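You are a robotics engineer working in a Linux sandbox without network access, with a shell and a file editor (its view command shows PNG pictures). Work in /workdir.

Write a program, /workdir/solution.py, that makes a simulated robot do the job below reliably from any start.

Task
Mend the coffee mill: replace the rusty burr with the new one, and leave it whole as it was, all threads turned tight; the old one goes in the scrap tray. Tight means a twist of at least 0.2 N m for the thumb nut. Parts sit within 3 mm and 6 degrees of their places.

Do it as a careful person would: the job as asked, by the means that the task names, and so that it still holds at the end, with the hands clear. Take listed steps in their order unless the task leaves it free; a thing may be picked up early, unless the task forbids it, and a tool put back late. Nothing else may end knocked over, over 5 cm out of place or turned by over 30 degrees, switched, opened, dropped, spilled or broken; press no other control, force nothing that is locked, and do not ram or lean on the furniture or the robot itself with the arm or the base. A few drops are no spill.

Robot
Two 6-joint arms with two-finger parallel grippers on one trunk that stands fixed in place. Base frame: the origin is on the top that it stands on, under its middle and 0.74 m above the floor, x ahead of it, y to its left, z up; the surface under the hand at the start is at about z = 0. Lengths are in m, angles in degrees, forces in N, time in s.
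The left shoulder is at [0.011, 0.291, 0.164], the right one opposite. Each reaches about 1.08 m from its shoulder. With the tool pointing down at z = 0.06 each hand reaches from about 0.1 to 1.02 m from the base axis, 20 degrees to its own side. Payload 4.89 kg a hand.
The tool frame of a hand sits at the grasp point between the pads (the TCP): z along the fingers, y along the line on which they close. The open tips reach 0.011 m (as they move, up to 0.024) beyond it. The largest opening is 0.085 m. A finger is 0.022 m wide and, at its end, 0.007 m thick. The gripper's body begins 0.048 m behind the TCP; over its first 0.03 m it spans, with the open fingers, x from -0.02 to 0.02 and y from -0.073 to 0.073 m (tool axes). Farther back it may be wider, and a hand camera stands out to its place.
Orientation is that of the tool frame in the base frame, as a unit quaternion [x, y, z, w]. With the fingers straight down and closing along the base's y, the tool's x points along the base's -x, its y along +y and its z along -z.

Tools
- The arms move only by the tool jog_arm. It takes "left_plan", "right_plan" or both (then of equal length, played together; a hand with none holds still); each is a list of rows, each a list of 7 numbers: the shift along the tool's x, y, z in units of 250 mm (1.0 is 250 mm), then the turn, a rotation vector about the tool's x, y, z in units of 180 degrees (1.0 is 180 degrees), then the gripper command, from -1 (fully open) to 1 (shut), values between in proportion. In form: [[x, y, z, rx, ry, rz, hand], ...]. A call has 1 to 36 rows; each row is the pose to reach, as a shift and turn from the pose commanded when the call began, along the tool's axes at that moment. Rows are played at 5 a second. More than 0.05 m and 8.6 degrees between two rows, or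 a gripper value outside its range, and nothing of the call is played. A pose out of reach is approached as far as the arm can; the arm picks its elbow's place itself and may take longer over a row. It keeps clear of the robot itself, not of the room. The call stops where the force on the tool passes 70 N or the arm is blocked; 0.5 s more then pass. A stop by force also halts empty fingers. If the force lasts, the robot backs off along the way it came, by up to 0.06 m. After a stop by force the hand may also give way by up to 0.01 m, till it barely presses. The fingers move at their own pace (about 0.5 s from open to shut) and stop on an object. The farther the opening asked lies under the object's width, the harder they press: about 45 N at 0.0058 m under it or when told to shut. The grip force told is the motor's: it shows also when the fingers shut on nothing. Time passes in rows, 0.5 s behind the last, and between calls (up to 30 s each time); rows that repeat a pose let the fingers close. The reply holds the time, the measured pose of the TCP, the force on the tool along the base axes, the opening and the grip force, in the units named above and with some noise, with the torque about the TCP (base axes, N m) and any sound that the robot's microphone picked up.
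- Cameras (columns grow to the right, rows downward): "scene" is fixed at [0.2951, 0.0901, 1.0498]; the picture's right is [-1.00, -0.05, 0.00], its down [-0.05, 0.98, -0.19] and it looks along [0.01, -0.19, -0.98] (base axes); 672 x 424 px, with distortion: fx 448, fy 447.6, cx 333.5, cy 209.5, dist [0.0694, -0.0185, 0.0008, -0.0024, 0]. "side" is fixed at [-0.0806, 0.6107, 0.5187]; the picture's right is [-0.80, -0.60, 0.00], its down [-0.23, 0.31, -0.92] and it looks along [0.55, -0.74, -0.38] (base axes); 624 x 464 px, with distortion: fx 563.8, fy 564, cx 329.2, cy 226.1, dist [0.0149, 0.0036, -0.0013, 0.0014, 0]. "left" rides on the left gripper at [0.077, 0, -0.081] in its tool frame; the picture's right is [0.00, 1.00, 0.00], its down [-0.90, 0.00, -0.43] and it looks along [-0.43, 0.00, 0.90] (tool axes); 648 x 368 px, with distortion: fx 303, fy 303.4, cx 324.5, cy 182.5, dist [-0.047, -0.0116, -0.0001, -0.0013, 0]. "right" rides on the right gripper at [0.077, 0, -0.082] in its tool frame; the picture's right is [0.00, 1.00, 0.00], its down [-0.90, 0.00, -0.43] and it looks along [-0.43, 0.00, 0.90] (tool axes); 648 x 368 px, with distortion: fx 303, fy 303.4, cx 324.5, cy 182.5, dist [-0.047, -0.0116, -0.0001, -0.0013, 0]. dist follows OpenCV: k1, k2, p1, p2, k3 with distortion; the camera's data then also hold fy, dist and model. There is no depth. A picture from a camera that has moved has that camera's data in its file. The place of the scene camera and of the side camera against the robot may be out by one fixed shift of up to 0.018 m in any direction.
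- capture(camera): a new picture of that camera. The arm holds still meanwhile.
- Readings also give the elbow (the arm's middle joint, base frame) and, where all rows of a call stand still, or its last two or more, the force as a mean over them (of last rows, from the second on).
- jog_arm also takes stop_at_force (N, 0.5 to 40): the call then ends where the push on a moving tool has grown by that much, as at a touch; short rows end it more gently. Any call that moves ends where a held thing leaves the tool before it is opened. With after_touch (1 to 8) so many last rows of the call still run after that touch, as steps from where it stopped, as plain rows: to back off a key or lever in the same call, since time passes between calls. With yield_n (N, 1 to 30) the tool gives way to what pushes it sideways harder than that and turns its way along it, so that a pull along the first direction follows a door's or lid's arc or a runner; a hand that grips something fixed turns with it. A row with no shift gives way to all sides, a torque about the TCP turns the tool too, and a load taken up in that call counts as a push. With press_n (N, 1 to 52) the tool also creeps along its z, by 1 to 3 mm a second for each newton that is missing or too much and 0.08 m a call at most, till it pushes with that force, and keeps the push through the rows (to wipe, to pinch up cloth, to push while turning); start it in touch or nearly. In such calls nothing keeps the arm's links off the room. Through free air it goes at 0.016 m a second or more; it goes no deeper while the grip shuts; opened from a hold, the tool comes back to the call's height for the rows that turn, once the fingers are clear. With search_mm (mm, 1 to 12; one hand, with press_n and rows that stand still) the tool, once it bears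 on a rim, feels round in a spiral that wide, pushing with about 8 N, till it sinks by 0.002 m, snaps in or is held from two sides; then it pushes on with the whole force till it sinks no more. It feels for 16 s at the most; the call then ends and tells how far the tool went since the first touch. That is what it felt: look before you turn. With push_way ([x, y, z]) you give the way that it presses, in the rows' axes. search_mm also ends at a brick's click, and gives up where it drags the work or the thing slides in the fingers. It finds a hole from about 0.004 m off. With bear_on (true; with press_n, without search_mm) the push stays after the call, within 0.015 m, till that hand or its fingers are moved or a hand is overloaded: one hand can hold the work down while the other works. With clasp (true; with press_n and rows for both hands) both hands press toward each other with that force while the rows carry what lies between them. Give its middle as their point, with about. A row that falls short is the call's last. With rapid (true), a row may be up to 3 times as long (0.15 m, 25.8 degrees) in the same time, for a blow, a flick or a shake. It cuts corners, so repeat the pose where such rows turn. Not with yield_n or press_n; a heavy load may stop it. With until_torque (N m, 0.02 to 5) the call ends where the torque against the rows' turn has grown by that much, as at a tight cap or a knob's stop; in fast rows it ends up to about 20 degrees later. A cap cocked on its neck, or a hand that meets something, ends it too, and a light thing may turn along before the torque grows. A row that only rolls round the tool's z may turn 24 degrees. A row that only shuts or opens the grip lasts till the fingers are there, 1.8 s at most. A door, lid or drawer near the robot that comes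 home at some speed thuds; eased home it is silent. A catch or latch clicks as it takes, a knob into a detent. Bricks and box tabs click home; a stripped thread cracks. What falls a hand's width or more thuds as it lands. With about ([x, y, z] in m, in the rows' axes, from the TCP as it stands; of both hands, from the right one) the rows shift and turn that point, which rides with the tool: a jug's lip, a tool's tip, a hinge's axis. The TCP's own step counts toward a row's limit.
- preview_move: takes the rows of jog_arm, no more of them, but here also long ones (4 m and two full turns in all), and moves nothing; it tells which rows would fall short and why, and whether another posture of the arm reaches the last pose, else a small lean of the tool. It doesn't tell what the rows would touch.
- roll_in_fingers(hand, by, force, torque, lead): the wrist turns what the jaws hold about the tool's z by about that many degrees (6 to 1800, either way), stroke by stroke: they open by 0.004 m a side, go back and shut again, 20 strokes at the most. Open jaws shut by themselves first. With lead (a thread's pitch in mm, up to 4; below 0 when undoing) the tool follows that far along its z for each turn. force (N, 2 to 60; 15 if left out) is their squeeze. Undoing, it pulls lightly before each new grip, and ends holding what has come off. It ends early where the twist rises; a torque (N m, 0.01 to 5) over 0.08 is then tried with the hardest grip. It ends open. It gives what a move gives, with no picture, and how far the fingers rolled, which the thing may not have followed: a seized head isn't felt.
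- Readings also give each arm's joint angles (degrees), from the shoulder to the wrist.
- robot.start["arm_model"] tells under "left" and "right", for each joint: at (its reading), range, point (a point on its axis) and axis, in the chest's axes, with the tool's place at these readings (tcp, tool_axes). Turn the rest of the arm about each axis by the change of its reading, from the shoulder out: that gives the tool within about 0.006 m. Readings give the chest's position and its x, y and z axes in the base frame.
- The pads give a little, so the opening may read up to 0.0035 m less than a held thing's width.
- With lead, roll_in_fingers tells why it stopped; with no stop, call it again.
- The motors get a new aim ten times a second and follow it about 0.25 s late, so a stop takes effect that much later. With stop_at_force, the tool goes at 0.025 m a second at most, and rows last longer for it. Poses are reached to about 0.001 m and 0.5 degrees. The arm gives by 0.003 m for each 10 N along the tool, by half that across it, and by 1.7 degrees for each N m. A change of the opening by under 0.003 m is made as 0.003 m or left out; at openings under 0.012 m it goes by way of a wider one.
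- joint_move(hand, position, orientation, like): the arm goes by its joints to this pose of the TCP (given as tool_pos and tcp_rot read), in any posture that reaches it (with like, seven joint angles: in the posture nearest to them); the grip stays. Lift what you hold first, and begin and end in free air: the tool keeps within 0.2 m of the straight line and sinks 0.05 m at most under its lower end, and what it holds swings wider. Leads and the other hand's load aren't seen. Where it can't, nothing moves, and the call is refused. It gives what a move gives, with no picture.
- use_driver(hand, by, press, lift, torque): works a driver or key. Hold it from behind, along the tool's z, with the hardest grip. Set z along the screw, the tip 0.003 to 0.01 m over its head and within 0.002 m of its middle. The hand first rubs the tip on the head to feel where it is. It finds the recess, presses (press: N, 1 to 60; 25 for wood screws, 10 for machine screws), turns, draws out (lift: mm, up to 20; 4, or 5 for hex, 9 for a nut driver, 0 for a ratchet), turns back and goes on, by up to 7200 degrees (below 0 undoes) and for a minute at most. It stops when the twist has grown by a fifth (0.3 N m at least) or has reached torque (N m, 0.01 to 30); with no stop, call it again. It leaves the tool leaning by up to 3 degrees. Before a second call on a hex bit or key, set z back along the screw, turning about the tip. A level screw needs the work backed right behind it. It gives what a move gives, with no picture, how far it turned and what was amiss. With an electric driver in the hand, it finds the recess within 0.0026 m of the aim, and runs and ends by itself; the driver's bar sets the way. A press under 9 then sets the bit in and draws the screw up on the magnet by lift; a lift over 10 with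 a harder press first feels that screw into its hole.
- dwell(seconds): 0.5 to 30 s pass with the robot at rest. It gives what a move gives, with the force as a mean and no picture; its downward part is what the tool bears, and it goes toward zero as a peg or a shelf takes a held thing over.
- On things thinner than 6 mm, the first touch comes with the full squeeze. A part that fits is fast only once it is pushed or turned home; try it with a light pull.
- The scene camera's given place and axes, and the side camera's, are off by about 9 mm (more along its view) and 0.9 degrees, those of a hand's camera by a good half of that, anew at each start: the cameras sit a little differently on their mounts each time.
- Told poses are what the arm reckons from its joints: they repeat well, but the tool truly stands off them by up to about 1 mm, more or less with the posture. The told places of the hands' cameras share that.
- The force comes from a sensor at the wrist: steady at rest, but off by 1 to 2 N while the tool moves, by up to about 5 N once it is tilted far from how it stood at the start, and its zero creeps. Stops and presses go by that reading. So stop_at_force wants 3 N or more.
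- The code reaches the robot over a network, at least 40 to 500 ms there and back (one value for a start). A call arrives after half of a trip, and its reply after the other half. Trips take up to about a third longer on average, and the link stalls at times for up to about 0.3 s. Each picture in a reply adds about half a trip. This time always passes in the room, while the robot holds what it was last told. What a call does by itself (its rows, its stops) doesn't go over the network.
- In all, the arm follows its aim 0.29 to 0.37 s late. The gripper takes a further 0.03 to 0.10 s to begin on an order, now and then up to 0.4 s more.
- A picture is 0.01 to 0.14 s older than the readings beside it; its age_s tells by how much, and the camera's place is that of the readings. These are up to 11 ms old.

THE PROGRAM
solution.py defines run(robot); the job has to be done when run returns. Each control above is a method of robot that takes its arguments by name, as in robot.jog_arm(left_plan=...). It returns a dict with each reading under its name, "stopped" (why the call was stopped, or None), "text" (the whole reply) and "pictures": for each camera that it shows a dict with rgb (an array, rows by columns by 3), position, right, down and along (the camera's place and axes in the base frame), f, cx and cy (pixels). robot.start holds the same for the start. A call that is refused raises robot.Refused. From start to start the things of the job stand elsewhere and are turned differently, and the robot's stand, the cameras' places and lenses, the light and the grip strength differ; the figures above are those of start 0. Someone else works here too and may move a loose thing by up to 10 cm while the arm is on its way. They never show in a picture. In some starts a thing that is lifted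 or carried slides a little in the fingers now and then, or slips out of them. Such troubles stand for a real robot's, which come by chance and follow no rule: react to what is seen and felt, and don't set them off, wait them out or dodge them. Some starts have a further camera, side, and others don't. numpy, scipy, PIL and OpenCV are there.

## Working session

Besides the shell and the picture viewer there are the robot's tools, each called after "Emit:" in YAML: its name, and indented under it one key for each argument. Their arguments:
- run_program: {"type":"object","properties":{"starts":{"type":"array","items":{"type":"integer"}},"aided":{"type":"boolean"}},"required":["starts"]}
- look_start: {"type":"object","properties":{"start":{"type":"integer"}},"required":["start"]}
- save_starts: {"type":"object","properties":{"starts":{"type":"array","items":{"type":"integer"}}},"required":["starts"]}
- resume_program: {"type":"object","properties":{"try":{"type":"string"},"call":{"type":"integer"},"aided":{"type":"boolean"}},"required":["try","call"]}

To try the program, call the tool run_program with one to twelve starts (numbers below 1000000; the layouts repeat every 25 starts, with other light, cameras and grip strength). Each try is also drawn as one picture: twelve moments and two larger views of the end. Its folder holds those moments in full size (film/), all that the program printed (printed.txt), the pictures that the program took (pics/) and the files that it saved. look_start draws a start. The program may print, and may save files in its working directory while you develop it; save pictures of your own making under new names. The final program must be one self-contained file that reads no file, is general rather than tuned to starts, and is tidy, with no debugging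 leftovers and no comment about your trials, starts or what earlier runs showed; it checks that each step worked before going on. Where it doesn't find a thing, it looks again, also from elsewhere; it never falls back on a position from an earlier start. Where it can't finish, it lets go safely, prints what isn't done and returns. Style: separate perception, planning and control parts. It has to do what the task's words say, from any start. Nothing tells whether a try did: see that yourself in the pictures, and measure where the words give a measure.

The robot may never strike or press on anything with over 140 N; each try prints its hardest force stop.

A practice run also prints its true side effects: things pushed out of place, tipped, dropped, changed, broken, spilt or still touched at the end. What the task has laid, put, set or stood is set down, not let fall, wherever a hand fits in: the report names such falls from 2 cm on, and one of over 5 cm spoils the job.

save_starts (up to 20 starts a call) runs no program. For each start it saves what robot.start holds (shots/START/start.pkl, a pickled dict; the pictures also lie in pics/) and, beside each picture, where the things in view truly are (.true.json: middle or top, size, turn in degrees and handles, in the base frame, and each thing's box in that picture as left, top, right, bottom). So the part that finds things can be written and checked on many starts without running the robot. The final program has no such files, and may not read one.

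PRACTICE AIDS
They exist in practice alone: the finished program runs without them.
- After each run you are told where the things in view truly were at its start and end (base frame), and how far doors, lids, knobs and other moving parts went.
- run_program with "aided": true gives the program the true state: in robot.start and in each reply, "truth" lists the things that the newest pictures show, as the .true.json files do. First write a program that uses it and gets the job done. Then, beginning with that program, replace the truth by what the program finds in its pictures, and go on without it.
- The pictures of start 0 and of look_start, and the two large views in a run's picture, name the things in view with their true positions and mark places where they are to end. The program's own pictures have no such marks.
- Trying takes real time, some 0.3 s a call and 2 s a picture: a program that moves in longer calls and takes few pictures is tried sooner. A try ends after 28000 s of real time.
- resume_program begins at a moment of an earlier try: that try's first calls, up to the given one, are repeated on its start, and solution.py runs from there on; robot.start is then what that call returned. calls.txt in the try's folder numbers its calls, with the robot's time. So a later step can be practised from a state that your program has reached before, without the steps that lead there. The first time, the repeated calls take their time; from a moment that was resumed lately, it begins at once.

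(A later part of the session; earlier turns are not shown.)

```bash
cd /workdir && cat src/c_planning.py src/d_control.py
```

```text
# ======================================================================================
# Planning
# ======================================================================================

def ball_row(a, b, radius, count):
    """Balls (x, y, z, radius) along the line from a to b; a and b may be rows of points."""
    a, b = np.asarray(a, float)[..., None, :], np.asarray(b, float)[..., None, :]
    centres = a + (b - a) * np.linspace(0, 1, count)[:, None]
    return np.concatenate([centres, np.full(centres.shape[:-1] + (1,), radius)], axis=-1)


MAST = np.vstack([ball_row((0, 0, 0.02), (0, 0, 0.08), 0.055, 3),
                  ball_row((0.05, 0, 0.11), (-0.12, 0, 0.11), 0.035, 6),
                  ball_row((0, 0, 0.11), (-0.165, 0, 0.77), 0.03, 20),
                  ball_row((-0.11, -0.06, 0.89), (-0.11, 0.06, 0.89), 0.07, 3)])


def gripper_balls(opening):
    """Balls in the tool's frame that cover the gripper and its camera, but for the fingers."""
    balls = [(0, 0, -0.072, 0.026), (0, 0, -0.110, 0.042), (0, 0, -0.145, 0.042),
             (0.085, 0, -0.095, 0.032), (0.06, 0, -0.13, 0.025)]
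    for s in (-1, 1):
        balls += [(0, s * (opening / 2 + 0.020), tip_reach(opening) - 0.052, 0.018),
                  (0, s * 0.028, -0.070, 0.024), (0, s * 0.055, -0.068, 0.020)]
    return np.array(balls)


def finger_balls(opening):
    finger = [(x, 0.004, back, 0.0048) for x in (-0.007, 0.007) for back in (0.004, 0.013)]
    return np.array([(x, s * (opening / 2 + y), tip_reach(opening) - back, radius) for s in (-1, 1)
                     for x, y, back, radius in finger + [(0, 0.007, 0.028, 0.013)]])


class Kinematics:
    """One arm in its elbow-up posture: joint angles and link places for poses of the tool."""

    UPPER_ARM, FOREARM, WRIST_LINK, HAND = 0.425, 0.392, 0.100, 0.242
    SHOULDER_OFFSET, WRIST_OFFSET = 0.138, 0.134

    def __init__(self, start, side):
        model = start["arm_model"][side]
        self.base = np.array(start["chest position"]) + model["point"][0]
        self.inward = 1.0 if side == "right" else -1.0
        self.limits = np.delete(np.array(model["range"]), 2, axis=0)

    def solve(self, poses):
        """Joint angles (nan where out of reach) and balls that cover the links, per pose."""
        p, R = np.array([a.p for a in poses]), np.array([a.R for a in poses])
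        x, z = R[:, :, 0], R[:, :, 2]
        wrist = p - self.HAND * z
        d = wrist - self.base
        with np.errstate(invalid="ignore"):
            heading = (np.arctan2(d[:, 1], d[:, 0])
                       - np.arcsin(self.inward * self.WRIST_OFFSET / np.hypot(d[:, 0], d[:, 1])))
            ahead = np.stack([np.cos(heading), np.sin(heading), 0 * heading], 1)
            left = np.cross(UP, ahead)
            link = unit(np.cross(z, left))
            knuckle = wrist - self.WRIST_LINK * link
            out, high = np.sum((knuckle - self.base) * ahead, 1), knuckle[:, 2] - self.base[2]
            bend = np.arccos((out ** 2 + high ** 2 - self.UPPER_ARM ** 2 - self.FOREARM ** 2)
                             / (2 * self.UPPER_ARM * self.FOREARM))
            bend[np.sum(d * ahead, 1) < 0.09] = np.nan
            flex = np.arccos(self.inward * np.sum(z * left, 1))
        lift = np.arctan2(out, high) - np.arctan2(self.FOREARM * np.sin(bend),
                                                  self.UPPER_ARM + self.FOREARM * np.cos(bend))
        dip = np.arctan2(-link[:, 2], np.sum(link * ahead, 1))
        roll = self.inward * np.arctan2(np.sum(np.cross(x, link) * z, 1), -np.sum(x * link, 1))
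        joints = np.degrees(np.stack([self.inward * heading, lift, bend, lift + bend - dip,
                                      flex, roll], 1))
        side = self.inward * left
        base = self.base + 0 * side
        elbow = base + self.UPPER_ARM * (np.sin(lift)[:, None] * ahead + np.cos(lift)[:, None] * UP)
        offset = self.SHOULDER_OFFSET * side
        cuff = knuckle - self.WRIST_OFFSET * side
        balls = np.concatenate([
            ball_row(base * [1, 1, 0], base, 0.072, 4),
            ball_row(base, base + offset, 0.068, 4),
            ball_row(base + offset, elbow + offset, 0.055, 10),
            ball_row(elbow + offset, elbow, 0.068, 4),
            ball_row(elbow, cuff, 0.046, 10),
            ball_row(cuff - 0.015 * side, knuckle, 0.046, 4),
            ball_row(knuckle - 0.02 * link, wrist, 0.046, 4),
            ball_row(wrist - 0.02 * z, wrist + 0.07 * z, 0.046, 3)], axis=1)
        return joints, balls

    def slack(self, joints):
        """Degrees left to the nearest joint limit or to a stretched elbow or wrist."""
        low, high = self.limits.T.copy()
        low[2], low[4], high[4] = 20.0, 15.0, 165.0
        return np.nan_to_num(np.minimum(joints - low, high - joints).min(axis=1), nan=-1.0)

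    def fold(self, pose):
        """The way from an upright pose to one over the base, with the shoulder off the work."""
        heading, roll = self.inward * self.solve([pose])[0][0, [0, 5]]
        now = np.array([*(turn(z=-heading) @ (pose.p - self.base)), heading, roll])
        end = np.array([0.14, self.inward * self.WRIST_OFFSET, 0.46, self.inward * 72.0, 0.0])
        count = int(np.ceil(np.linalg.norm((end - now) / [0.035, 0.035, 0.035, 5.0, 4.0]))) + 2
        return [Pose(self.base + turn(z=s[3]) @ s[:3], tool_axes(s[3] - s[4]))
                for s in np.linspace(now, end, count + 1)[1:]]


def split_axes(R):
    """The tool's yaw and the lean (a rotation vector about its own x and y) that remains."""
    yaw = Pose(R=R @ FINGERS_DOWN).yaw
    return yaw, rotation_vector(tool_axes(yaw).T @ R)


def line(start, goal, step=0.04, winding=0):
    """Poses from just after start to goal; winding adds whole turns about the vertical."""
    (yaw0, lean0), (yaw1, lean1) = split_axes(start.R), split_axes(goal.R)
    swing = wrap(yaw1 - yaw0) + 360.0 * winding
    angle = np.hypot(swing, np.linalg.norm(lean1 - lean0))
    count = max(1, int(np.ceil(max(np.linalg.norm(goal.p - start.p) / step, angle / 7.5))))
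    return [Pose(start.p + s * (goal.p - start.p),
                 tool_axes(yaw0 + s * swing) @ turn(*(lean0 + s * (lean1 - lean0))))
            for s in np.arange(1, count + 1) / count]


@dataclass(eq=False)
class Grip:
    """A way to hold a part: the tool's pose in the part's frame, and the fingers' openings."""
    tool: Pose
    width: float
    opening: float
    rest: Pose = field(default_factory=Pose)    # how the part lies when it is set down


def pinches(height, width, opening, leans=range(-75, 76, 10), yaws=range(0, 360, 15), frame=Pose()):
    """Grips across the z axis of a frame on the part, with pads that come down to height."""
    grips = []
    for yaw, lean in itertools.product(yaws, leans):
        R = tool_axes(yaw, lean)
        pad = R @ [0, 0, tip_reach(width) - 0.005]
        below_pad = PAD_HALF_WIDTH * abs(R[2, 0]) + 0.005 * abs(R[2, 2])
        grips.append(Grip(frame @ Pose(UP * (height + below_pad) - pad, R), width, opening))
    return grips


def corner_grips(height, width, opening, radii=(0.0,), leans=(41.0,)):
    """Leaning grips with the pads' lower corners; they keep the hand's body away from the shaft."""
    grips = []
    for yaw, radius, lean in itertools.product(range(0, 360, 15), radii, leans):
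        R = tool_axes(yaw, lean)
        corner = R @ [-np.sign(lean) * PAD_HALF_WIDTH, radius, tip_reach(width)]
        grips.append(Grip(Pose(UP * height - corner, R), width, opening))
    return grips


def drum_grips(width, height):
    """Three kinds of grip on a short cylinder: from its top, from its foot, and by its ends."""
    return [pinches(0.002, width, width + 0.02),
            pinches(0.002 - height, width, width + 0.02, frame=UPSIDE_DOWN),
            pinches(-0.007, height, height + 0.02, range(0, 360, 15), (0, 180),
                    Pose(UP * height / 2, turn(x=90)))]


UPSIDE_DOWN = Pose(R=turn(y=180))
KNOB = Pose((KNOB_X, 0, 0))
RIM = (-0.0405, 0.0405)

# The proper grips, with which a part comes off the shaft and goes on to it.
GRIPS = {NUT: pinches(0.002, 0.027, 0.046, (0,)),
         CRANK: pinches(0.002, 0.026, 0.046, (0,), (0, 180)),
         COVER: pinches(0.0205, 0.024, 0.044, (0,)),
         HOPPER: corner_grips(0.0388, 0.0053, 0.015, RIM),
         OLD_BURR: corner_grips(0.0015, 0.0365, 0.042),
         NEW_BURR: corner_grips(0.0015, 0.0365, 0.042)}
KNOB_GRIPS = pinches(0.017, 0.027, 0.05, (0,), frame=KNOB)
# Kinds of grip for a part that has fallen over or stands where no proper grip reaches it.
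MAKESHIFT_GRIPS = {
    NUT: drum_grips(0.027, 0.022),
    CRANK: [pinches(0.002, 0.026, 0.046, range(-30, 31, 15), (0, 180)),
            pinches(0.014, 0.026, 0.046, yaws=(60, 90, 120, 240, 270, 300), frame=KNOB)],
    COVER: [pinches(0.0205, 0.024, 0.044, range(-30, 31, 15)),
            pinches(-0.0065, 0.074, MAX_OPENING, frame=UPSIDE_DOWN)],
    HOPPER: [corner_grips(0.0388, 0.0053, 0.015, RIM, (-41, -28, 28, 41)),
             pinches(-0.025, 0.057, 0.08, frame=UPSIDE_DOWN)],
    OLD_BURR: drum_grips(0.0365, 0.028),
    NEW_BURR: drum_grips(0.0365, 0.028)}


def ways_to_rest(thing, pose, grip):
    """How a part may be set down from a grip: its axes, and how much is gained by that."""
    ways = [(pose.R, 0.03), (np.eye(3), 1.0)]
    if pose.tilt > 120:
        halfway = 30.0 if thing is COVER else 90.0
        ways += [(turn(*(s * halfway * grip.tool.R[:, 1])), 0.5) for s in (-1, 1)]
    for R, gain in ways:
        camera_up, _, fingers_up = np.degrees(np.arcsin(np.clip((R @ grip.tool.R)[2], -1, 1)))
        yield R, gain * ramp(fingers_up, -5, -50) * ramp(camera_up, -50, -10)


class Planner:
    """Chooses poses and routes that keep an arm and its load clear of everything known."""

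    GOOD, LEAST = 0.025, 0.004
    HOVER = 0.06
    EASY_REACH = 0.48

    def __init__(self, start, world, hands):
        self.world, self.hands = world, hands
        self.arms = {hand.side: Kinematics(start, hand.side) for hand in hands}
        self.bad_spots = []

    def body(self, side, poses, opening):
        """Per pose: the joint angles and the balls of the links, the gripper and the fingers."""
        p, R = np.array([a.p for a in poses]), np.array([a.R for a in poses])

        def placed(balls):
            result = np.repeat(balls[None], len(poses), axis=0)
            result[..., :3] = balls[:, :3] @ R.transpose(0, 2, 1) + p[:, None]
            return result

        return (*self.arms[side].solve(poses), placed(gripper_balls(opening)),
                placed(finger_balls(opening)))

    def robot_balls(self, hand):
        """The mast and the other arm."""
        other = next(h for h in self.hands if h is not hand)
        parts = self.body(other.side, [other.pose], other.opening)[1:]
        balls = np.vstack([MAST] + [part[0] for part in parts])
        return balls[np.isfinite(balls).all(axis=1)]

    def distance(self, balls, ignore=()):
        """The distance of each ball from the nearest thing."""
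        nearest = np.full(balls.shape[:-1], 0.2)
        for thing, pose in self.world.items():
            if thing in ignore:
                continue
            local = pose.inverse().apply(balls[..., :3])
            near = np.all((local > thing.corners.min(0) - 0.15)
                          & (local < thing.corners.max(0) + 0.15), axis=-1)
            for solid in thing.solids:
                away = solid.distance(local[near]) - balls[near][:, 3]
                nearest[near] = np.minimum(nearest[near], away)
        return nearest

    def far_limit(self):
        """How far ahead the room is known to be free: the leaflet stands before the wall."""
        if LEAFLET not in self.world:
            return np.inf
        return self.world[LEAFLET].apply(LEAFLET.corners)[:, 0].max() + 0.03

    def check(self, hand, poses, opening, touching=()):
        """Clearance and joint angles at each pose.

        Naming things in touching means close work: the hand and its load may come up to
        those things and to the table, and the fingers need little room elsewhere.
        """
        def apart(a, b):
            between = np.linalg.norm(a[:, :, None, :3] - b[:, None, :, :3], axis=-1)
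            return (between - a[:, :, None, 3] - b[:, None, :, 3]).min(axis=(1, 2))

        def over_table(balls):
            return (balls[..., 2] - balls[..., 3]).min(axis=1)

        joints, links, gripper, tips = self.body(hand.side, poses, opening)
        moving = np.concatenate([links[:, 5:], gripper], axis=1)
        off_table = np.sign(over_table(tips) + 0.0015)
        if hand.load:
            points = np.array([(pose @ hand.hold).apply(hand.load.corners[::3]) for pose in poses])
            tips = np.concatenate([tips, np.insert(points, 3, 0.001, axis=-1)], axis=1)
        robot = self.robot_balls(hand)[None]
        rooms = [self.distance(links[:, 5:]).min(axis=1),
                 self.distance(gripper, touching).min(axis=1),
                 self.distance(tips, touching).min(axis=1) * (4 if touching else 1),
                 off_table if touching else over_table(tips),
                 over_table(moving),
                 apart(np.concatenate([moving, tips[:, ::5]], axis=1), robot) - 0.008,
                 apart(moving[:, 31:], links[:, :18]) - 0.008,
                 apart(gripper, links[:, 22:33]),
                 (self.far_limit() - moving[..., 0] - moving[..., 3]).min(axis=1)]
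        room = np.nan_to_num(np.min(rooms, axis=0), nan=-1.0)
        return np.where(self.arms[hand.side].slack(joints) > 1.0, room, -1.0), joints

    def rate(self, hand, poses, opening, touching=(), lift=0.0):
        """How well each pose can be taken and left straight upward: 1 at best, 0 if not at all."""
        room, slack = np.full(len(poses), np.inf), np.full(len(poses), np.inf)
        for height in np.linspace(0, lift, 1 + int(np.ceil(lift / 0.061))):
            there, joints = self.check(hand, [a.raised(height) for a in poses], opening, touching)
            room = np.minimum(room, there)
            slack = np.minimum(slack, self.arms[hand.side].slack(joints))
        return ramp(room, self.LEAST, 0.035) * ramp(slack, 0, 25)

    def choose(self, hand, poses, merits, opening):
        """The index of the best pose that has a clear way to it, and that way."""
        joints = self.arms[hand.side].solve([hand.pose, *poses])[0]
        travel = np.nan_to_num(np.abs(joints[1:] - joints[0])).max(axis=1)
        merits = merits * (1 - travel / 800)
        for _ in range(10):
            best = int(np.argmax(merits))
            if merits[best] <= 0:
                break
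            path = self.route(hand, poses[best], opening)
            if path:
                return best, path
            alike = np.nan_to_num(np.abs(joints[1:] - joints[best + 1])).max(axis=1) < 25
            merits = merits * np.where(alike, 0.3, 1.0)
            merits[best] = 0
        raise NoWay(f"the {hand.side} arm has no clear way")

    def route(self, hand, goal, opening):
        """The first roomy way to goal, else the roomiest that is clear; or None."""
        start, best, best_room = hand.pose, None, -1.0
        ends = self.check(hand, [start, goal], opening)[0]
        for path in self.ways(start, goal, self.arms[hand.side].base):
            joints = self.arms[hand.side].solve([start] + path)[0]
            if not np.all(np.abs(np.diff(joints, axis=0)) < 60):
                continue
            room = self.check(hand, path, opening)[0]
            for end, end_room in zip((start, goal), ends):
                near = [np.linalg.norm(a.p - end.p) < 0.06 or gap(a, end) < 0.01 for a in path]
                if -0.01 < end_room < self.GOOD:
                    room[np.array(near) & (room >= end_room - 0.001)] = self.GOOD
            if room.min() >= self.GOOD:
                return path
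            if room.min() > best_room:
                best, best_room = path, room.min()
        return best if best_room >= self.LEAST else None

    def ways(self, start, goal, base):
        """Ways to goal: straight, then over the things, then also drawn toward an easy reach."""
        def eased(pose, pull):
            out = (pose.apply(-Kinematics.HAND * UP) - base) * [1, 1, 0]
            return pose.shifted(pull * (self.EASY_REACH * unit(out) - out))

        windings, lowest = (0, 1, -1), max(start.p[2], goal.p[2])
        heights = [lowest] + [z for z in (0.22, 0.27, 0.33, 0.41) if z > lowest + 0.02]
        detours = ((0.0, 0.0), (0.5, 0.0), (0.0, 0.08), (0.5, 0.16), (1.0, 0.08))
        for winding in windings:
            yield line(start, goal, winding=winding)
        for (pull, bow), height, winding in itertools.product(detours, heights, windings):
            a, b = start.raised(height - start.p[2]), goal.raised(height - goal.p[2])
            across = [a] + line(a, b, 0.025 if pull or bow else 0.04, winding)
            ahead = bow * np.sin(np.linspace(0, np.pi, len(across)))
            stations = [start, *(eased(pose, pull).shifted((x, 0, 0))
                                 for pose, x in zip(across, ahead)), goal]
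            yield [pose for u, v in zip(stations, stations[1:]) for pose in line(u, v, 0.041)
                   if not (np.allclose(u.p, v.p) and np.allclose(u.R, v.R))] or [goal]

    def free_spots(self, hand, thing):
        """Poses on the table for a part, best first: roomy, near the mill and within easy reach."""
        feet = [pose.apply(t.corners)[:, :2] for t, pose in self.world.items()]
        feet += [arm.base[None, :2] for arm in self.arms.values()]
        table = cv2.convexHull(np.vstack(feet).astype(np.float32))
        mill, base = self.world[BOX], self.arms[hand.side].base
        yaws = (0,) if thing.is_round else range(0, 360, 45)
        spots = [standing(x, y, yaw) for x in np.arange(0.14, 0.57, 0.03)
                 for y in np.arange(-0.36, 0.37, 0.03) for yaw in yaws
                 if cv2.pointPolygonTest(table, (x, y), True) > 0
                 and all(gap(standing(x, y), bad) > 0.1 for bad in self.bad_spots)]

        def room_at(points, ignore):
            return self.distance(np.insert(points, 3, 0.0, axis=-1), ignore).min(axis=1)

        points = np.array([spot.apply(thing.corners[::5]) for spot in spots])
        room = room_at(points, [thing])
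        on_mill = [t for t, pose in self.world.items() if gap(pose, mill) < 0.01]
        tracks = np.array([np.linspace(mill.p, spot.p, 8) for spot in spots])
        reach = np.array([np.linalg.norm((spot.p - base)[:2]) for spot in spots])
        cost = (np.array([gap(spot, mill) for spot in spots]) + 6 * np.maximum(0.06 - room, 0)
                + 0.1 * ramp(room_at(tracks, [thing, *on_mill]), 0.05, 0.0)
                + 4 * np.maximum(np.abs(reach - self.EASY_REACH) - 0.12, 0)
                + 2 * np.maximum(0.16 - points[..., 0].min(axis=1), 0))
        if NEW_BURR in self.world and NEW_BURR not in (thing, *on_mill):
            cost += [3 * max(0.2 - gap(spot, self.world[NEW_BURR]), 0) for spot in spots]
        return [spots[i] for i in np.argsort(cost) if room[i] > 0.02]

    def parking(self, hand, thing, grip):
        """Poses in which a part can be set down from a grip, and their merits."""
        spots = self.free_spots(hand, thing)[:30 if thing.is_round else 200]
        if not spots:
            raise NoWay(f"there is no room for the {thing.name}")
        turns = range(0, 360, 20) if thing.is_round else (-grip.rest.yaw,)
        places = [spot @ standing(0, 0, yaw) @ grip.rest for spot in spots for yaw in turns]
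        poses = [place @ grip.tool for place in places]
        liking = np.linspace(1.0, 0.7, len(spots))
        if grip not in GRIPS[thing]:
            liking *= [0.05 + self.rate_grips(hand, thing, spot).max() for spot in spots]
        merits = self.rate(hand, poses, grip.opening, [thing], self.HOVER)
        return places, merits * np.repeat(liking, len(turns))

    def rate_grips(self, hand, thing, pose, grips=None):
        """How well each grip, by default each proper one, lifts a part clear from this pose."""
        grips = grips or GRIPS[thing]
        on_shaft = gap(pose, self.world[BOX]) < 0.005
        lift = max(SHAFT_TOP + 0.022 - pose.p[2], 0.05) if on_shaft else self.HOVER
        touching = [thing] + [t for t, place in self.world.items()
                              if gap(place, pose) < (0.06 if t is TRAY else 0.005)]
        return self.rate(hand, [pose @ g.tool for g in grips], grips[0].opening, touching, lift)

    def makeshift_grip(self, hand, thing):
        """The grip that best brings a part toward standing within easy reach; or None."""
        pose, options = self.world[thing], []
        for grips in MAKESHIFT_GRIPS[thing]:
            grips = [grip for grip in grips if (pose.R @ grip.tool.R)[2, 2] < -0.2]
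            for grip, merit in zip(grips, self.rate_grips(hand, thing, pose, grips) if grips else ()):
                merit *= 1 - abs((pose.R @ grip.tool.R)[2, 1])
                options += [(merit * gain, grip, R) for R, gain in ways_to_rest(thing, pose, grip)
                            if merit * gain > 0]
        options.sort(key=lambda option: -option[0])
        for _, grip, R in options[:6] + options[6::max(1, len(options) // 10)]:
            grip = replace(grip, rest=thing.resting(R))
            hover = pose @ grip.tool @ Pose(-self.HOVER * UP)
            if self.route(hand, hover, grip.opening) and self.parking(hand, thing, grip)[1].any():
                return grip
        return None

    def viewpoints(self, hand, point, heights, eyes, sought):
        """Poses whose camera has a clear view of a point from beside the eyes, and their merits."""
        poses = []
        for height, yaw in itertools.product(heights, range(0, 360, 20)):
            R = turn(z=yaw) @ hand.pose.R if hand.load else tool_axes(yaw)
            camera = Pose(height * UP, R) @ hand.mount
            aim = camera.p + camera.R[:, 2] * (point[2] - camera.p[2]) / camera.R[2, 2]
            poses.append(Pose(height * UP + point - aim, R))
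        places = np.array([(pose @ hand.mount).p for pose in poses])
        merits = self.rate(hand, poses, hand.opening if hand.load else MAX_OPENING)
        merits *= ramp(places[:, 2], 0.7, 0.2)
        for eye in eyes:
            merits *= ramp(np.linalg.norm(unit(places - point) - unit(eye - point), axis=1), 0, 0.65)
        for thing, pose in self.world.items():
            back = pose.inverse()
            for solid in thing.solids if thing not in sought else ():
                entry = solid.entry(back.apply(point + 0.03 * UP), back.apply(places), 0.0)
                merits *= np.where(entry > 1, 1.0, 0.3)
        return poses, merits
# ======================================================================================
# Control
# ======================================================================================

def grip_command(opening):
    return float(np.clip(1 - 2 * opening / MAX_OPENING, -1, 1))


class Hand:
    """One arm with its gripper and camera. It keeps track of the pose last commanded."""

    ROLL_STEP = 23.6

    def __init__(self, robot, side):
        self.robot, self.side = robot, side
        self.reading = robot.start
        self.pose = self.measured
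        self.asked = self.opening
        self.load = None
        self.grip = None
        self.hold = None
        self.dropped = None
        picture = robot.start["pictures"].get(side) or self.picture()
        self.told_mount = self.mount = self.pose.inverse() @ camera_pose(picture)

    @property
    def measured(self):
        return Pose(self.reading[f"{self.side}_tool_pos"],
                    Rotation.from_quat(self.reading[f"{self.side}_tcp_rot"]).as_matrix())

    @property
    def opening(self):
        return float(np.clip(self.reading[f"{self.side}_gripper_width"], 0, MAX_OPENING))

    @property
    def force(self):
        return np.array(self.reading[f"{self.side}_wrist_force"], float)

    @property
    def twist(self):
        return float(self.reading[f"{self.side}_ft_torque"][2])

    @property
    def wrist_roll(self):
        """The last joint's angle, growing as the downward tool turns anticlockwise from above."""
        angle = self.reading[f"{self.side}_joint angles"][-1]
        return angle if self.side == "left" else -angle

    def picture(self):
        return self.robot.capture(camera=self.side)["pictures"][self.side]

    def look(self):
        picture = self.picture()
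        tool = camera_pose(picture) @ self.told_mount.inverse()
        view = View(picture, tool, self.mount, self.opening)
        if self.load:
            view.load = {self.load: tool @ self.hold}
        return view

    def jog(self, rows, **options):
        """Play rows of (shift, rotation vector, opening); tell whether the call was stopped."""
        plan = [[float(v) for v in (*np.divide(shift, 0.25), *np.divide(angles, 180.0),
                                    grip_command(opening))] for shift, angles, opening in rows]
        self.reading = self.robot.jog_arm(**{f"{self.side}_plan": plan}, **options)
        shift, angles, self.asked = rows[-1]
        aim, now = self.pose @ Pose(shift, turn(*angles)), self.measured
        miss = aim.inverse() @ now
        miss_angles = rotation_vector(miss.R)
        stopped = bool(self.reading["stopped"])
        if (stopped or "press_n" in options or "out of reach" in self.reading["text"]
                or np.linalg.norm(miss.p) > 0.012 or np.linalg.norm(miss_angles) > 5):
            self.pose = now
        elif len(rows) > 2 and plan[-1] == plan[-3] and np.linalg.norm(shift) > 0.004:
            self.pose = aim @ Pose(0.4 * miss.p, turn(*(0.4 * miss_angles)))
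        else:
            self.pose = aim
        if self.load and self.opening < 0.5 * self.grip.width:
            self.dropped, self.load = self.load, None
            raise Setback(f"the {self.dropped.name} slipped from the fingers")
        return stopped

    def follow(self, poses, opening=None, rest=2, **options):
        """Go through the poses and rest on the last; tell whether the move was stopped."""
        opening = self.asked if opening is None else opening
        poses = list(poses) + [poses[-1]] * rest
        while poses:
            rows, origin = [], self.pose.inverse()
            while poses and len(rows) < 36:
                step = origin @ poses[0]
                angles = rotation_vector(step.R)
                if rows and np.linalg.norm(angles) > 170:
                    break
                rows.append((step.p, angles, opening))
                goal = poses.pop(0)
            if self.jog(rows, **options) or np.linalg.norm(goal.p - self.pose.p) > 0.004:
                return True
        return False

    def slide(self, goal, step=0.02, force=None, rest=0):
        """Go straight to goal, or until the push grows by force; tell whether it was stopped."""
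        options = {"stop_at_force": force} if force else {}
        return self.follow(line(self.pose, goal, step), rest=rest, **options)

    def set_opening(self, opening):
        self.jog([((0, 0, 0), (0, 0, 0), opening)])

    def stand_still(self):
        self.jog([((0, 0, 0), (0, 0, 0), self.asked)] * 2)

    def roll(self, angle, opening, place=None, step=ROLL_STEP, **options):
        """Set the fingers, then roll about the tool's z while the TCP goes to place."""
        count = max(1, int(np.ceil(abs(angle) / step)))
        shift = np.zeros(3) if place is None else self.pose.inverse().apply(place)
        first = 0 if opening != self.asked else 1
        return self.jog([(shift * k / count, (0, 0, angle * k / count), opening)
                         for k in range(first, count + 1)], **options)

    def feel_for_hole(self):
        """Spiral about with a light downward push until the load sinks."""
        way = [float(v) for v in self.pose.R.T @ -UP]
        self.jog([((0, 0, 0), (0, 0, 0), self.asked)] * 3, press_n=4, search_mm=4, push_way=way)
```

```bash
cd /workdir && sed -n 1,330p src/e_job.py
```

```text
# ======================================================================================
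# The job
# ======================================================================================

SURVEY = (Pose((0.36, 0.15, 0.40), tool_axes(0, 12)), Pose((0.29, -0.20, 0.38), tool_axes(0, 15)))
SEARCH_POINTS = ((0.30, -0.10), (0.25, -0.35), (0.25, 0.20), (0.48, -0.35), (0.50, 0.10),
                 (0.10, -0.10), (0.40, 0.42))
# The tool's yaw, lean, height and set-back for the views that calibrate the camera.
MILL_VIEWS = ((40, 0, 0.26, 0.02), (-20, 20, 0.30, -0.03), (-80, 0, 0.24, 0), (-140, 0, 0.25, 0.02))


class Worker:
    """Finding, taking and setting down things. Each skill looks first and checks its result."""

    TRIES = 8
    HOVER = Planner.HOVER

    def __init__(self, robot):
        self.observer = Observer()
        self.world, self.stack = self.observer.world, self.observer.stack
        self.hand, self.idle_hand = Hand(robot, "left"), Hand(robot, "right")
        self.planner = Planner(robot.start, self.world, [self.hand, self.idle_hand])
        self.view = None
        self.missing = None

    def attempt(self, step, *arguments):
        """Do a step; after a setback find out how things stand and do it again."""
        for tries_left in reversed(range(self.TRIES)):
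            try:
                self.take_stock()
                return step(*arguments)
            except Setback as setback:
                if not tries_left:
                    raise
                print(f"Trying again: {setback}.")

    def take_stock(self):
        """Find the thing that was dropped or was not where it should have been."""
        hand = self.hand
        if hand.dropped:
            thing, hand.dropped = hand.dropped, None
            self.missing = thing
            self.world[thing] = standing(*(hand.pose @ hand.hold).p[:2])
            hand.set_opening(hand.grip.opening)
            self.rise()
            if gap(self.world[thing], self.world[BOX]) < 0.03:
                views = list(self.look_round(BOX, self.world[BOX].p + thing.seat * UP, (0.26, 0.3)))
                if views and self.observer.find_on_shaft(views, thing):
                    self.missing = None
        if self.missing:
            self.rise()
            self.hunt(self.missing)
            self.missing = None

    def lose(self, thing, what_happened):
        self.missing = thing
        raise Setback(f"the {thing.name} {what_happened}")

    # ---- moving and looking ----------------------------------------------------------

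    def go_to_best(self, poses, opening, merits=None):
        """Go to the best of the poses; give its index."""
        hand = self.hand
        if merits is None:
            merits = self.planner.rate(hand, poses, opening)
        index, path = self.planner.choose(hand, poses, merits, opening)
        if hand.follow(path, None if hand.load else opening):
            raise Setback("the arm was stopped on its way")
        return index

    def rise(self):
        """Go straight up until the hand and its load are clear of everything."""
        hand = self.hand
        poses = [hand.pose.raised(height) for height in np.arange(0, 0.16, 0.01)]
        room = self.planner.check(hand, poses, hand.opening)[0]
        clear = int(np.argmax(np.minimum(room, 0.015)))
        if clear:
            hand.slide(poses[clear], force=15)

    def look_round(self, thing, point, heights):
        """Views of a point from up to three sides."""
        hand, eyes = self.hand, []
        for _ in range(3):
            poses, merits = self.planner.viewpoints(hand, point, heights, eyes,
                                                    self.observer.company(thing))
            try:
                self.go_to_best(poses, hand.opening if hand.load else MAX_OPENING, merits)
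            except NoWay:
                return
            self.view = hand.look()
            eyes.append(self.view.camera.p)
            self.observer.refresh(self.view, but=self.observer.company(thing))
            yield self.view

    def hunt(self, thing):
        """Look for a thing from several sides, first where it was last seen, then all over."""
        lead = self.observer.company(thing)[0]
        far, near = (0.36,), (0.14, 0.22, 0.3, 0.36)

        def shows(point, heights):
            views = self.look_round(thing, np.array([*point[:2], 0.02]), heights)
            if lead not in GRIPS:
                return any(self.observer.find([view], thing) for view in views)
            views = list(views)
            return len(views) > 1 and self.observer.find_fallen(views, thing)

        places = [(point, far) for point in SEARCH_POINTS]
        if lead in self.world:
            places.insert(0, (self.world[lead].p, near if lead in GRIPS else far))
        for point, heights in places:
            if shows(point, heights):
                seen_closely = heights is near and gap(self.world[lead], Pose(point)) < 0.05
                if lead not in GRIPS or seen_closely or shows(self.world[lead].p, near):
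                    return
        raise Trouble(f"the {thing.name} is nowhere to be seen")

    def spot(self, thing, least=Observer.LIKELY):
        """Take a picture from where the hand is; tell whether it shows the thing."""
        self.view = self.hand.look()
        self.observer.refresh(self.view, but=self.observer.company(thing))
        return self.observer.find([self.view], thing, least)

    def confirm(self, thing, tolerance):
        """See that a thing is still within tolerance of where it was, and measure it anew."""
        before = self.world[thing]
        if not self.spot(thing):
            self.lose(thing, "did not show where it was expected")
        now = self.world[thing]
        if gap(before, now) > tolerance or abs(wrap(before.yaw - now.yaw)) > 15:
            self.rise()
            raise Setback(f"the {thing.name} has moved")

    # ---- taking and setting down -----------------------------------------------------

    def stands_on_table(self, thing):
        return thing in self.world and self.world[thing].tilt < 1 and self.world[thing].p[2] < 0.01

    def grip_pose(self, thing, grip):
        return (level(self.world[thing]) if thing in self.stack else self.world[thing]) @ grip.tool

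    def way_out(self, thing, grip):
        """The shift that takes the open fingers off a part."""
        if thing in self.stack:
            return UP * {NUT: 0.045, CRANK: 0.045, COVER: 0.06}.get(thing, 0.125)
        return self.HOVER * (UP if grip in GRIPS[thing] else -self.grip_pose(thing, grip).R[:, 2])

    def reach_round(self, thing, grips, merits=None):
        """Bring the open fingers round a part; give the grip that was chosen."""
        hand = self.hand
        upright = thing in self.stack or self.stands_on_table(thing)
        if merits is None:
            merits = self.planner.rate_grips(hand, thing, level(self.world[thing]), grips)
        hovers = [self.grip_pose(thing, g).shifted(self.way_out(thing, g)) for g in grips]
        grip = grips[self.go_to_best(hovers, grips[0].opening, merits)]
        if upright:
            self.confirm(thing, 0.012)
        goal = self.grip_pose(thing, grip)
        hover = goal.shifted(self.way_out(thing, grip))
        if gap(hover, hand.pose) > 0.002 or not thing.is_round:
            hand.slide(hover)
        if hand.slide(goal, 0.005, force=6, rest=2) and hand.pose.p[2] > goal.p[2] + 0.0015:
            hand.slide(hover, 0.01)
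            self.lose(thing, "could not be reached: the fingers met something")
        if upright:
            self.confirm(thing, 0.005)
            miss = self.grip_pose(thing, grip).p - self.view.tool.p
            if np.linalg.norm(miss) > 0.001:
                hand.slide(hand.pose.shifted(0.8 * miss))
        return grip

    def pick(self, thing, grips, merits=None):
        hand = self.hand
        grip = self.reach_round(thing, grips, merits)
        hand.set_opening(0.0)
        if abs(hand.opening - grip.width) > 0.0025:
            hand.set_opening(grip.opening)
            hand.slide(hand.pose.shifted(self.way_out(thing, grip)), 0.005, force=15)
            self.lose(thing, "did not sit between the fingers as it should")
        self.take_up(thing, grip)

    def take_up(self, thing, grip):
        """Lift the gripped part clear of where it was."""
        hand = self.hand
        away = (self.way_out(thing, grip) + self.HOVER * UP) / 2
        pose = self.grip_pose(thing, grip) @ grip.tool.inverse()
        del self.world[thing]
        hand.load, hand.grip, hand.hold = thing, grip, hand.measured.inverse() @ pose
        hand.hold.p[1] = grip.tool.inverse().p[1]
        if thing in self.stack:
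            self.stack.remove(thing)
            self.lift_off_shaft()
        else:
            hand.slide(hand.pose.shifted(away), 0.015)

    def lift_off_shaft(self):
        hand = self.hand
        for _ in range(5):
            rest = SHAFT_TOP + 0.004 - (hand.pose @ hand.hold).p[2]
            if rest <= 0 or not hand.slide(hand.pose.raised(rest), 0.005, force=10):
                hand.slide(hand.pose.raised(0.018), 0.015)
                return
        raise Trouble(f"the {hand.load.name} sticks on the shaft")

    def measure_load(self):
        """Note it if the last picture shows that the held part has slid in the fingers."""
        hand = self.hand
        hold, corners = self.observer.find_load(self.view), hand.load.corners
        if hold and np.linalg.norm(hold.apply(corners) - hand.hold.apply(corners), axis=1).mean() > 0.002:
            hand.hold = hold

    def carry_over(self, places, merits, lift=HOVER):
        """Bring the load to lift above the best of the places; give that place."""
        hovers = [place.raised(lift) @ self.hand.hold.inverse() for place in places]
        return places[self.go_to_best(hovers, self.hand.opening, merits)]

    def carry_to(self, target, touching, lift=HOVER):
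        """Bring the load to lift above the target, a round one turned as suits the arm."""
        hand = self.hand
        turns = range(0, 360, 15) if hand.load.is_round else (0,)
        places = [target @ standing(0, 0, yaw) for yaw in turns]
        poses = [place @ hand.hold.inverse() for place in places]
        merits = self.planner.rate(hand, poses, hand.grip.opening, touching, lift)
        if hand.load in (HOPPER, COVER):
            merits[1:] *= 0.5
        return self.carry_over(places, merits, lift)

    def let_go(self, place):
        hand = self.hand
        self.world[hand.load], hand.load = place, None
        hand.set_opening(hand.grip.opening)

    def lower_to(self, place):
        """Lower the load on to a level surface."""
        hand = self.hand
        self.measure_load()
        goal = place @ hand.hold.inverse()
        hand.slide(goal.raised(0.03))
        for _ in range(3):
            before = hand.pose.p[2]
            hand.slide(goal.raised(-0.003), 0.004, force=7 if hand.load is HOPPER else 4)
            if hand.pose.p[2] < goal.p[2] + 0.003 or hand.pose.p[2] > before - 0.002:
                break
        if hand.measured.p[2] > goal.p[2] + 0.01:
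            hand.slide(goal.raised(self.HOVER))
            self.planner.bad_spots.append(place)
            raise Setback(f"the {hand.load.name} met something on its way down")

    def leave(self, place):
        """Let go of the load, draw back and see where it has come to rest."""
        hand, thing = self.hand, self.hand.load
        self.let_go(place)
        hand.slide(hand.pose.shifted(self.way_out(thing, hand.grip)), 0.015, rest=1)
        if not (self.stands_on_table(thing) and self.spot(thing)):
            self.missing = thing
            self.take_stock()

    def park(self):
        """Set the load down on a free spot of the table."""
        hand = self.hand
        place = self.carry_over(*self.planner.parking(hand, hand.load, hand.grip))
        self.view = hand.look()
        self.observer.refresh(self.view)
        self.lower_to(place)
        self.leave(place)

    def take(self, thing, liking=1.0):
        """Pick a part up by a proper grip or, where none serves, by a makeshift one."""
        hand, merits = self.hand, np.zeros(1)
        if thing in self.stack or self.stands_on_table(thing):
            merits = liking * self.planner.rate_grips(hand, thing, level(self.world[thing]))
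        if thing not in self.stack and merits.max() < 0.2:
            grip = self.planner.makeshift_grip(hand, thing)
            if grip:
                return self.pick(thing, [grip], np.ones(1))
        if not merits.any():
            raise NoWay(f"no grip reaches the {thing.name}")
        return self.pick(thing, GRIPS[thing], merits)

    def fetch(self, thing, liking=1.0):
        """Get a part into a proper grip, first standing it up within easy reach if need be."""
        for _ in range(self.TRIES):
            if not self.hand.load:
                self.take(thing, liking)
            if self.hand.grip in GRIPS[thing]:
                return
            self.park()
        raise Trouble(f"the {thing.name} cannot be brought into a proper grip")

    def set_aside(self, thing):
        """Stand a part on a free spot of the table."""
        for _ in range(self.TRIES):
            if self.stands_on_table(thing):
                return
            if not self.hand.load:
                self.take(thing)
            self.park()
        raise Trouble(f"the {thing.name} cannot be stood on the table")

    def withdraw(self):
        """Set down whatever is held, and lift the open hand clear."""
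        hand = self.hand
        if hand.load:
            with suppress(Trouble):
                self.rise()
                self.park()
        with suppress(Trouble):
            if hand.load:
                hand.slide(hand.pose.raised(-hand.pose.p[2]), 0.005, force=7)
                self.let_go(hand.pose @ hand.hold)
        hand.set_opening(max(hand.asked, min(hand.opening + 0.008, MAX_OPENING)))
        self.rise()
        with suppress(Trouble):
            self.go_to_best([hand.pose.raised(max(0.0, 0.34 - hand.pose.p[2]))], hand.asked)


class Repair(Worker):
    """The steps of the repair. Each can be begun anew from wherever a setback has left it."""

    TIGHT = 0.36        # N m on the thumb nut, well over the 0.2 that is asked
    SWING = 166.0       # how far the wrist rolls each way
    CRANK_DRAG = 5.0    # about how far the nut takes the crank along as it comes down on it

    def __init__(self, robot):
        super().__init__(robot)
        self.crank_yaw = 0.0    # which way the crank pointed at first, against the box
        self.nut_is_tight = False

    def steps(self):
        return [("find the things", self.survey),
                ("take the thumb nut off", self.undo_nut),
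```

```bash
cd /workdir && sed -n 331,620p src/e_job.py
```

```text
                *[(f"take the {t.name} off", self.set_aside, t) for t in (CRANK, COVER, HOPPER)],
                ("put the rusty burr in the scrap tray", self.scrap_old_burr),
                *[(f"put the {t.name} on", self.put_on, t) for t in (NEW_BURR, HOPPER, COVER, CRANK)],
                ("turn the thumb nut tight", self.do_up_nut),
                ("look the work over", self.look_over)]

    # ---- looking the work over -------------------------------------------------------

    def survey(self):
        """Fold the right arm away, find the things and calibrate the left camera on the mill."""
        self.hand.follow(line(self.hand.pose, SURVEY[0]), MAX_OPENING)
        views = [self.hand.look()]
        if self.idle_hand.follow(self.planner.arms["right"].fold(self.idle_hand.pose)):
            raise Setback("the right arm did not fold away")
        self.go_to_best(SURVEY[1:], MAX_OPENING)
        views.append(self.hand.look())
        if not any(self.observer.find([view], BOX) for view in reversed(views)):
            self.missing = BOX
        views += self.attempt(self.calibrate)
        for view in views:
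            view.mount = self.hand.mount
        for thing in (LEAFLET, TRAY, NEW_BURR):
            if not self.observer.find(views, thing):
                self.attempt(self.hunt, thing)

    def calibrate(self):
        views, sightings = [], []
        for yaw, lean, height, back in MILL_VIEWS:
            R = tool_axes(yaw, lean)
            self.go_to_best([Pose(self.world[BOX].p + height * UP - back * R[:, 0], R)], MAX_OPENING)
            views.append(self.hand.look())
            sightings.append(self.observer.sight_mill(views[-1]))
            if not sightings[-1]:
                self.lose(BOX, "did not show where it was expected")
        mount = self.observer.calibrate(views, sightings)
        if not mount:
            self.lose(BOX, "does not stand alike in all views")
        self.hand.mount = mount
        self.crank_yaw = self.world[CRANK].yaw - self.world[BOX].yaw
        return views

    def look_over(self):
        """See that the rusty burr is still in the tray."""
        if not self.hand.load:
            self.hunt(TRAY)
            if not self.observer.find([self.view], OLD_BURR):
                self.hunt(OLD_BURR)
        self.scrap_old_burr()

    # ---- the parts on the shaft ------------------------------------------------------

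    def home(self, thing):
        """The pose in which a part goes on to the mill."""
        yaw = self.crank_yaw + self.CRANK_DRAG if thing is CRANK else 0.0
        return self.world[BOX] @ standing(0, 0, yaw, thing.seat)

    def old_burr_is_scrapped(self):
        if OLD_BURR not in self.world:
            return False
        in_tray = self.world[TRAY].inverse() @ self.world[OLD_BURR]
        return np.all(np.abs(in_tray.apply(OLD_BURR.corners.mean(axis=0))) < (0.048, 0.038, 0.028))

    def scrap_old_burr(self):
        if self.old_burr_is_scrapped():
            return
        self.fetch(OLD_BURR)
        turned = self.carry_to(self.world[TRAY].raised(TRAY_FLOOR), [TRAY]).R
        self.confirm(TRAY, 0.012)
        place = Pose(self.world[TRAY].p + TRAY_FLOOR * UP, turned)
        self.lower_to(place)
        self.leave(place)
        if not self.observer.find([self.view], TRAY):
            self.lose(TRAY, "did not show where it was expected")
        if not self.old_burr_is_scrapped():
            raise Setback("the rusty burr is not in the tray")

    def bring_over_shaft(self, thing):
        """Hold a part true over the shaft; give the tool's pose that would seat it."""
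        hand = self.hand
        fits = self.planner.rate_grips(hand, thing, self.home(thing))
        self.fetch(thing, {CRANK: fits, NEW_BURR: 1.0}.get(thing, 0.6 + 0.4 * fits))
        before = self.home(thing)
        place = self.carry_to(before, self.observer.company(BOX), SHAFT_TOP + 0.022 - thing.seat)
        if thing is not HOPPER:
            self.confirm(BOX, 0.012)
        elif self.spot(BOX, Observer.SURE) and gap(before, self.home(thing)) > 0.012:
            raise Setback("the mill box has moved")
        self.measure_load()
        return self.home(thing) @ before.inverse() @ place @ hand.hold.inverse()

    def work_down(self, height):
        """Lower the load, feeling for its way where it catches; tell whether it rests at height."""
        hand, in_vain = self.hand, 0
        for _ in range(12):
            before = hand.pose.p[2]
            hand.slide(hand.pose.raised(height - 0.005 - before), 0.004,
                       force=7 if hand.load is HOPPER else 5)
            caught = hand.pose.p[2]
            if caught < height + 0.0025 or in_vain == 2:
                break
            if caught > before - 0.008:
                hand.feel_for_hole()
                in_vain += hand.pose.p[2] > caught - 0.002
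        return abs(hand.measured.p[2] - height) < 0.0035

    def put_on(self, thing):
        """Slide a part down the shaft on to its seat."""
        hand = self.hand
        if thing in self.stack:
            return
        seated = self.bring_over_shaft(thing)
        entry = seated.raised(SHAFT_TOP - thing.seat)
        hand.slide(entry.raised(0.006), 0.01, rest=2)
        if not self.work_down(seated.p[2]):
            self.lift_off_shaft()
            self.park()
            self.lose(BOX, f"did not take the {thing.name} down to its seat")
        self.let_go(self.home(thing))
        self.stack.append(thing)
        hand.slide(hand.pose.raised(0.02), 0.005, force=10)
        hand.slide(hand.pose.raised(entry.p[2] + 0.025 - hand.pose.p[2]), rest=1)
        if not self.spot(thing):
            self.lose(thing, "did not show on the mill")

    def crank_error(self):
        return wrap(self.world[CRANK].yaw - self.world[BOX].yaw - self.crank_yaw)

    def aim_crank(self, aim, tolerance):
        """Bring the loose crank to aim degrees from where it pointed at first."""
        for _ in range(10):
            if abs(self.crank_error() - aim) < tolerance:
                return
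            self.turn_crank(aim)
        raise Setback("the crank does not follow the fingers")

    def turn_crank(self, aim):
        """Lead the crank by its knob toward the aim, by a short arc at most."""
        hand = self.hand
        grip = self.reach_round(CRANK, KNOB_GRIPS)
        hand.set_opening(grip.width)
        angle = float(np.clip(aim - self.crank_error(), -24, 24))
        shaft = standing(*self.world[BOX].p[:2])
        hand.follow([shaft @ standing(0, 0, part) @ shaft.inverse() @ hand.pose
                     for part in np.linspace(0, angle, 9)[1:]], stop_at_force=10)
        self.world.update(moved({CRANK: self.world[CRANK]}, 0, 0, 0, angle))
        hand.set_opening(grip.opening)
        hand.slide(hand.pose.raised(0.05), rest=1)
        self.confirm(CRANK, 0.012)

    # ---- the thumb nut ---------------------------------------------------------------

    def on_nut(self, height):
        """The TCP's place for the nut at this height."""
        return self.world[BOX].p + GRIPS[NUT][0].tool.p + height * UP

    def stroke(self, angle, opening=0.024, **options):
        """Roll the open hand back, then turn the nut by angle; anticlockwise undoes it."""
        hand, height = self.hand, self.world[NUT].p[2]
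        hand.roll(hand.wrist_roll + angle / 2, 0.038, self.on_nut(height))
        begin = hand.wrist_roll
        end = self.on_nut(height + angle / 360 * THREAD_PITCH)
        hand.roll(begin - angle / 2, opening, end, **options)
        if hand.opening < 0.025:
            hand.set_opening(0.046)
            self.lose(NUT, "was not between the fingers")
        felt = 0.7 * (hand.measured.p - self.on_nut(height))
        self.world.update(moved({t: self.world[t] for t in self.observer.company(BOX)}, *felt[:2]))
        height += (hand.wrist_roll - begin) / 360 * THREAD_PITCH
        self.world[NUT] = self.world[BOX].raised(np.clip(height, NUT.seat, NUT.seat + THREAD_LENGTH))
        return height - NUT.seat

    def nut_is_free(self):
        """Pull lightly on the gripped nut; tell whether it comes along."""
        hand = self.hand
        before, low = hand.pose, hand.measured.p[2]
        if not hand.slide(before.raised(0.005), 0.0015, force=8) and hand.measured.p[2] > low + 0.0035:
            return True
        hand.slide(before)
        return False

    def loosen_nut(self):
        """Break the nut loose with the hardest grip; give the grip that was chosen."""
        grip = self.reach_round(NUT, GRIPS[NUT])
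        self.nut_is_tight = False
        self.stroke(100, 0.0, step=8)
        return grip

    def undo_nut(self):
        hand = self.hand
        if NUT in self.stack:
            grip = self.loosen_nut()
            for _ in range(14):
                if self.stroke(2 * self.SWING) > THREAD_LENGTH + 0.0003:
                    hand.set_opening(0.0)
                    if self.nut_is_free():
                        break
            else:
                raise Trouble("the thumb nut does not come off")
            self.world[NUT] = hand.measured @ grip.tool.inverse()
            self.take_up(NUT, grip)
        self.set_aside(NUT)

    def start_nut(self):
        """Set the nut on the shaft and turn it until the thread holds it."""
        hand = self.hand
        self.bring_over_shaft(NUT)
        hand.roll(hand.wrist_roll - self.SWING, hand.asked)
        first_thread = self.home(NUT).raised(THREAD_LENGTH)
        entry = hand.pose.shifted(first_thread.p - (hand.pose @ hand.hold).p)
        hand.slide(entry.raised(0.009), 0.01, rest=2)
        hand.slide(entry.raised(-0.003), 0.002, force=4)
        if hand.measured.p[2] > entry.p[2] + 0.0015:
            hand.feel_for_hole()
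        axis = [float(v) for v in hand.hold.p * [1, 1, 0]]
        hand.roll(2 * self.SWING, hand.asked, press_n=4, until_torque=0.15, about=axis)
        if self.nut_is_free():
            self.lift_off_shaft()
            self.park()
            self.lose(BOX, "did not take the thumb nut on its thread")
        self.let_go(first_thread.raised(-THREAD_PITCH))
        self.stack.append(NUT)

    def run_nut_down(self):
        """Turn the nut with a light grip; tell whether it has come to bear on the crank."""
        for _ in range(12):
            if self.stroke(-2 * self.SWING, until_torque=0.12) < 0.001 and self.hand.reading["stopped"]:
                return True
        return False

    def tighten_nut(self):
        """Turn the nut in small steps with the hardest grip; tell whether it has become tight."""
        hand = self.hand
        hand.roll(min(hand.wrist_roll, 0), 0.038, self.on_nut(NUT.seat))
        hand.stand_still()
        zero = hand.twist
        hand.set_opening(0.0)
        for _ in range(30):
            hand.roll(4, 0.0)
            if hand.twist - zero > self.TIGHT:
                return True
        return False

    def leave_nut(self):
        self.hand.set_opening(0.046)
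        self.hand.slide(self.hand.pose.raised(0.05), rest=1)

    def screw_nut_home(self):
        """With the fingers round the nut: run it down, tighten it and see where the crank ends."""
        if not self.run_nut_down():
            self.leave_nut()
            self.undo_nut()
            raise Setback("the thumb nut did not run down its thread")
        self.nut_is_tight = self.tighten_nut()
        self.leave_nut()
        self.confirm(CRANK, 0.012)

    def do_up_nut(self):
        """Screw the nut on and tighten it; do it over if it takes the crank too far along."""
        if NUT not in self.stack:
            if not self.hand.load:
                self.aim_crank(self.CRANK_DRAG, 4)
            self.start_nut()
            self.screw_nut_home()
        for tolerance in (3, 3, 4, 5, 5):
            if self.nut_is_tight and abs(self.crank_error()) < tolerance:
                return
            self.loosen_nut()
            self.leave_nut()
            self.aim_crank(0.7, 1.5)
            self.reach_round(NUT, GRIPS[NUT])
            self.screw_nut_home()
        raise Trouble("the thumb nut does not get tight with the crank in its place")


def run(robot):
    repair = Repair(robot)
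    steps = repair.steps()
    try:
        while steps:
            repair.attempt(*steps[0][1:])
            steps.pop(0)
        print("The mill is mended.")
    except (Trouble, robot.Refused) as trouble:
        print(f"Stopped: {trouble}. Not done: {'; '.join(step[0] for step in steps)}.")
    with suppress(robot.Refused):
        repair.withdraw()
```

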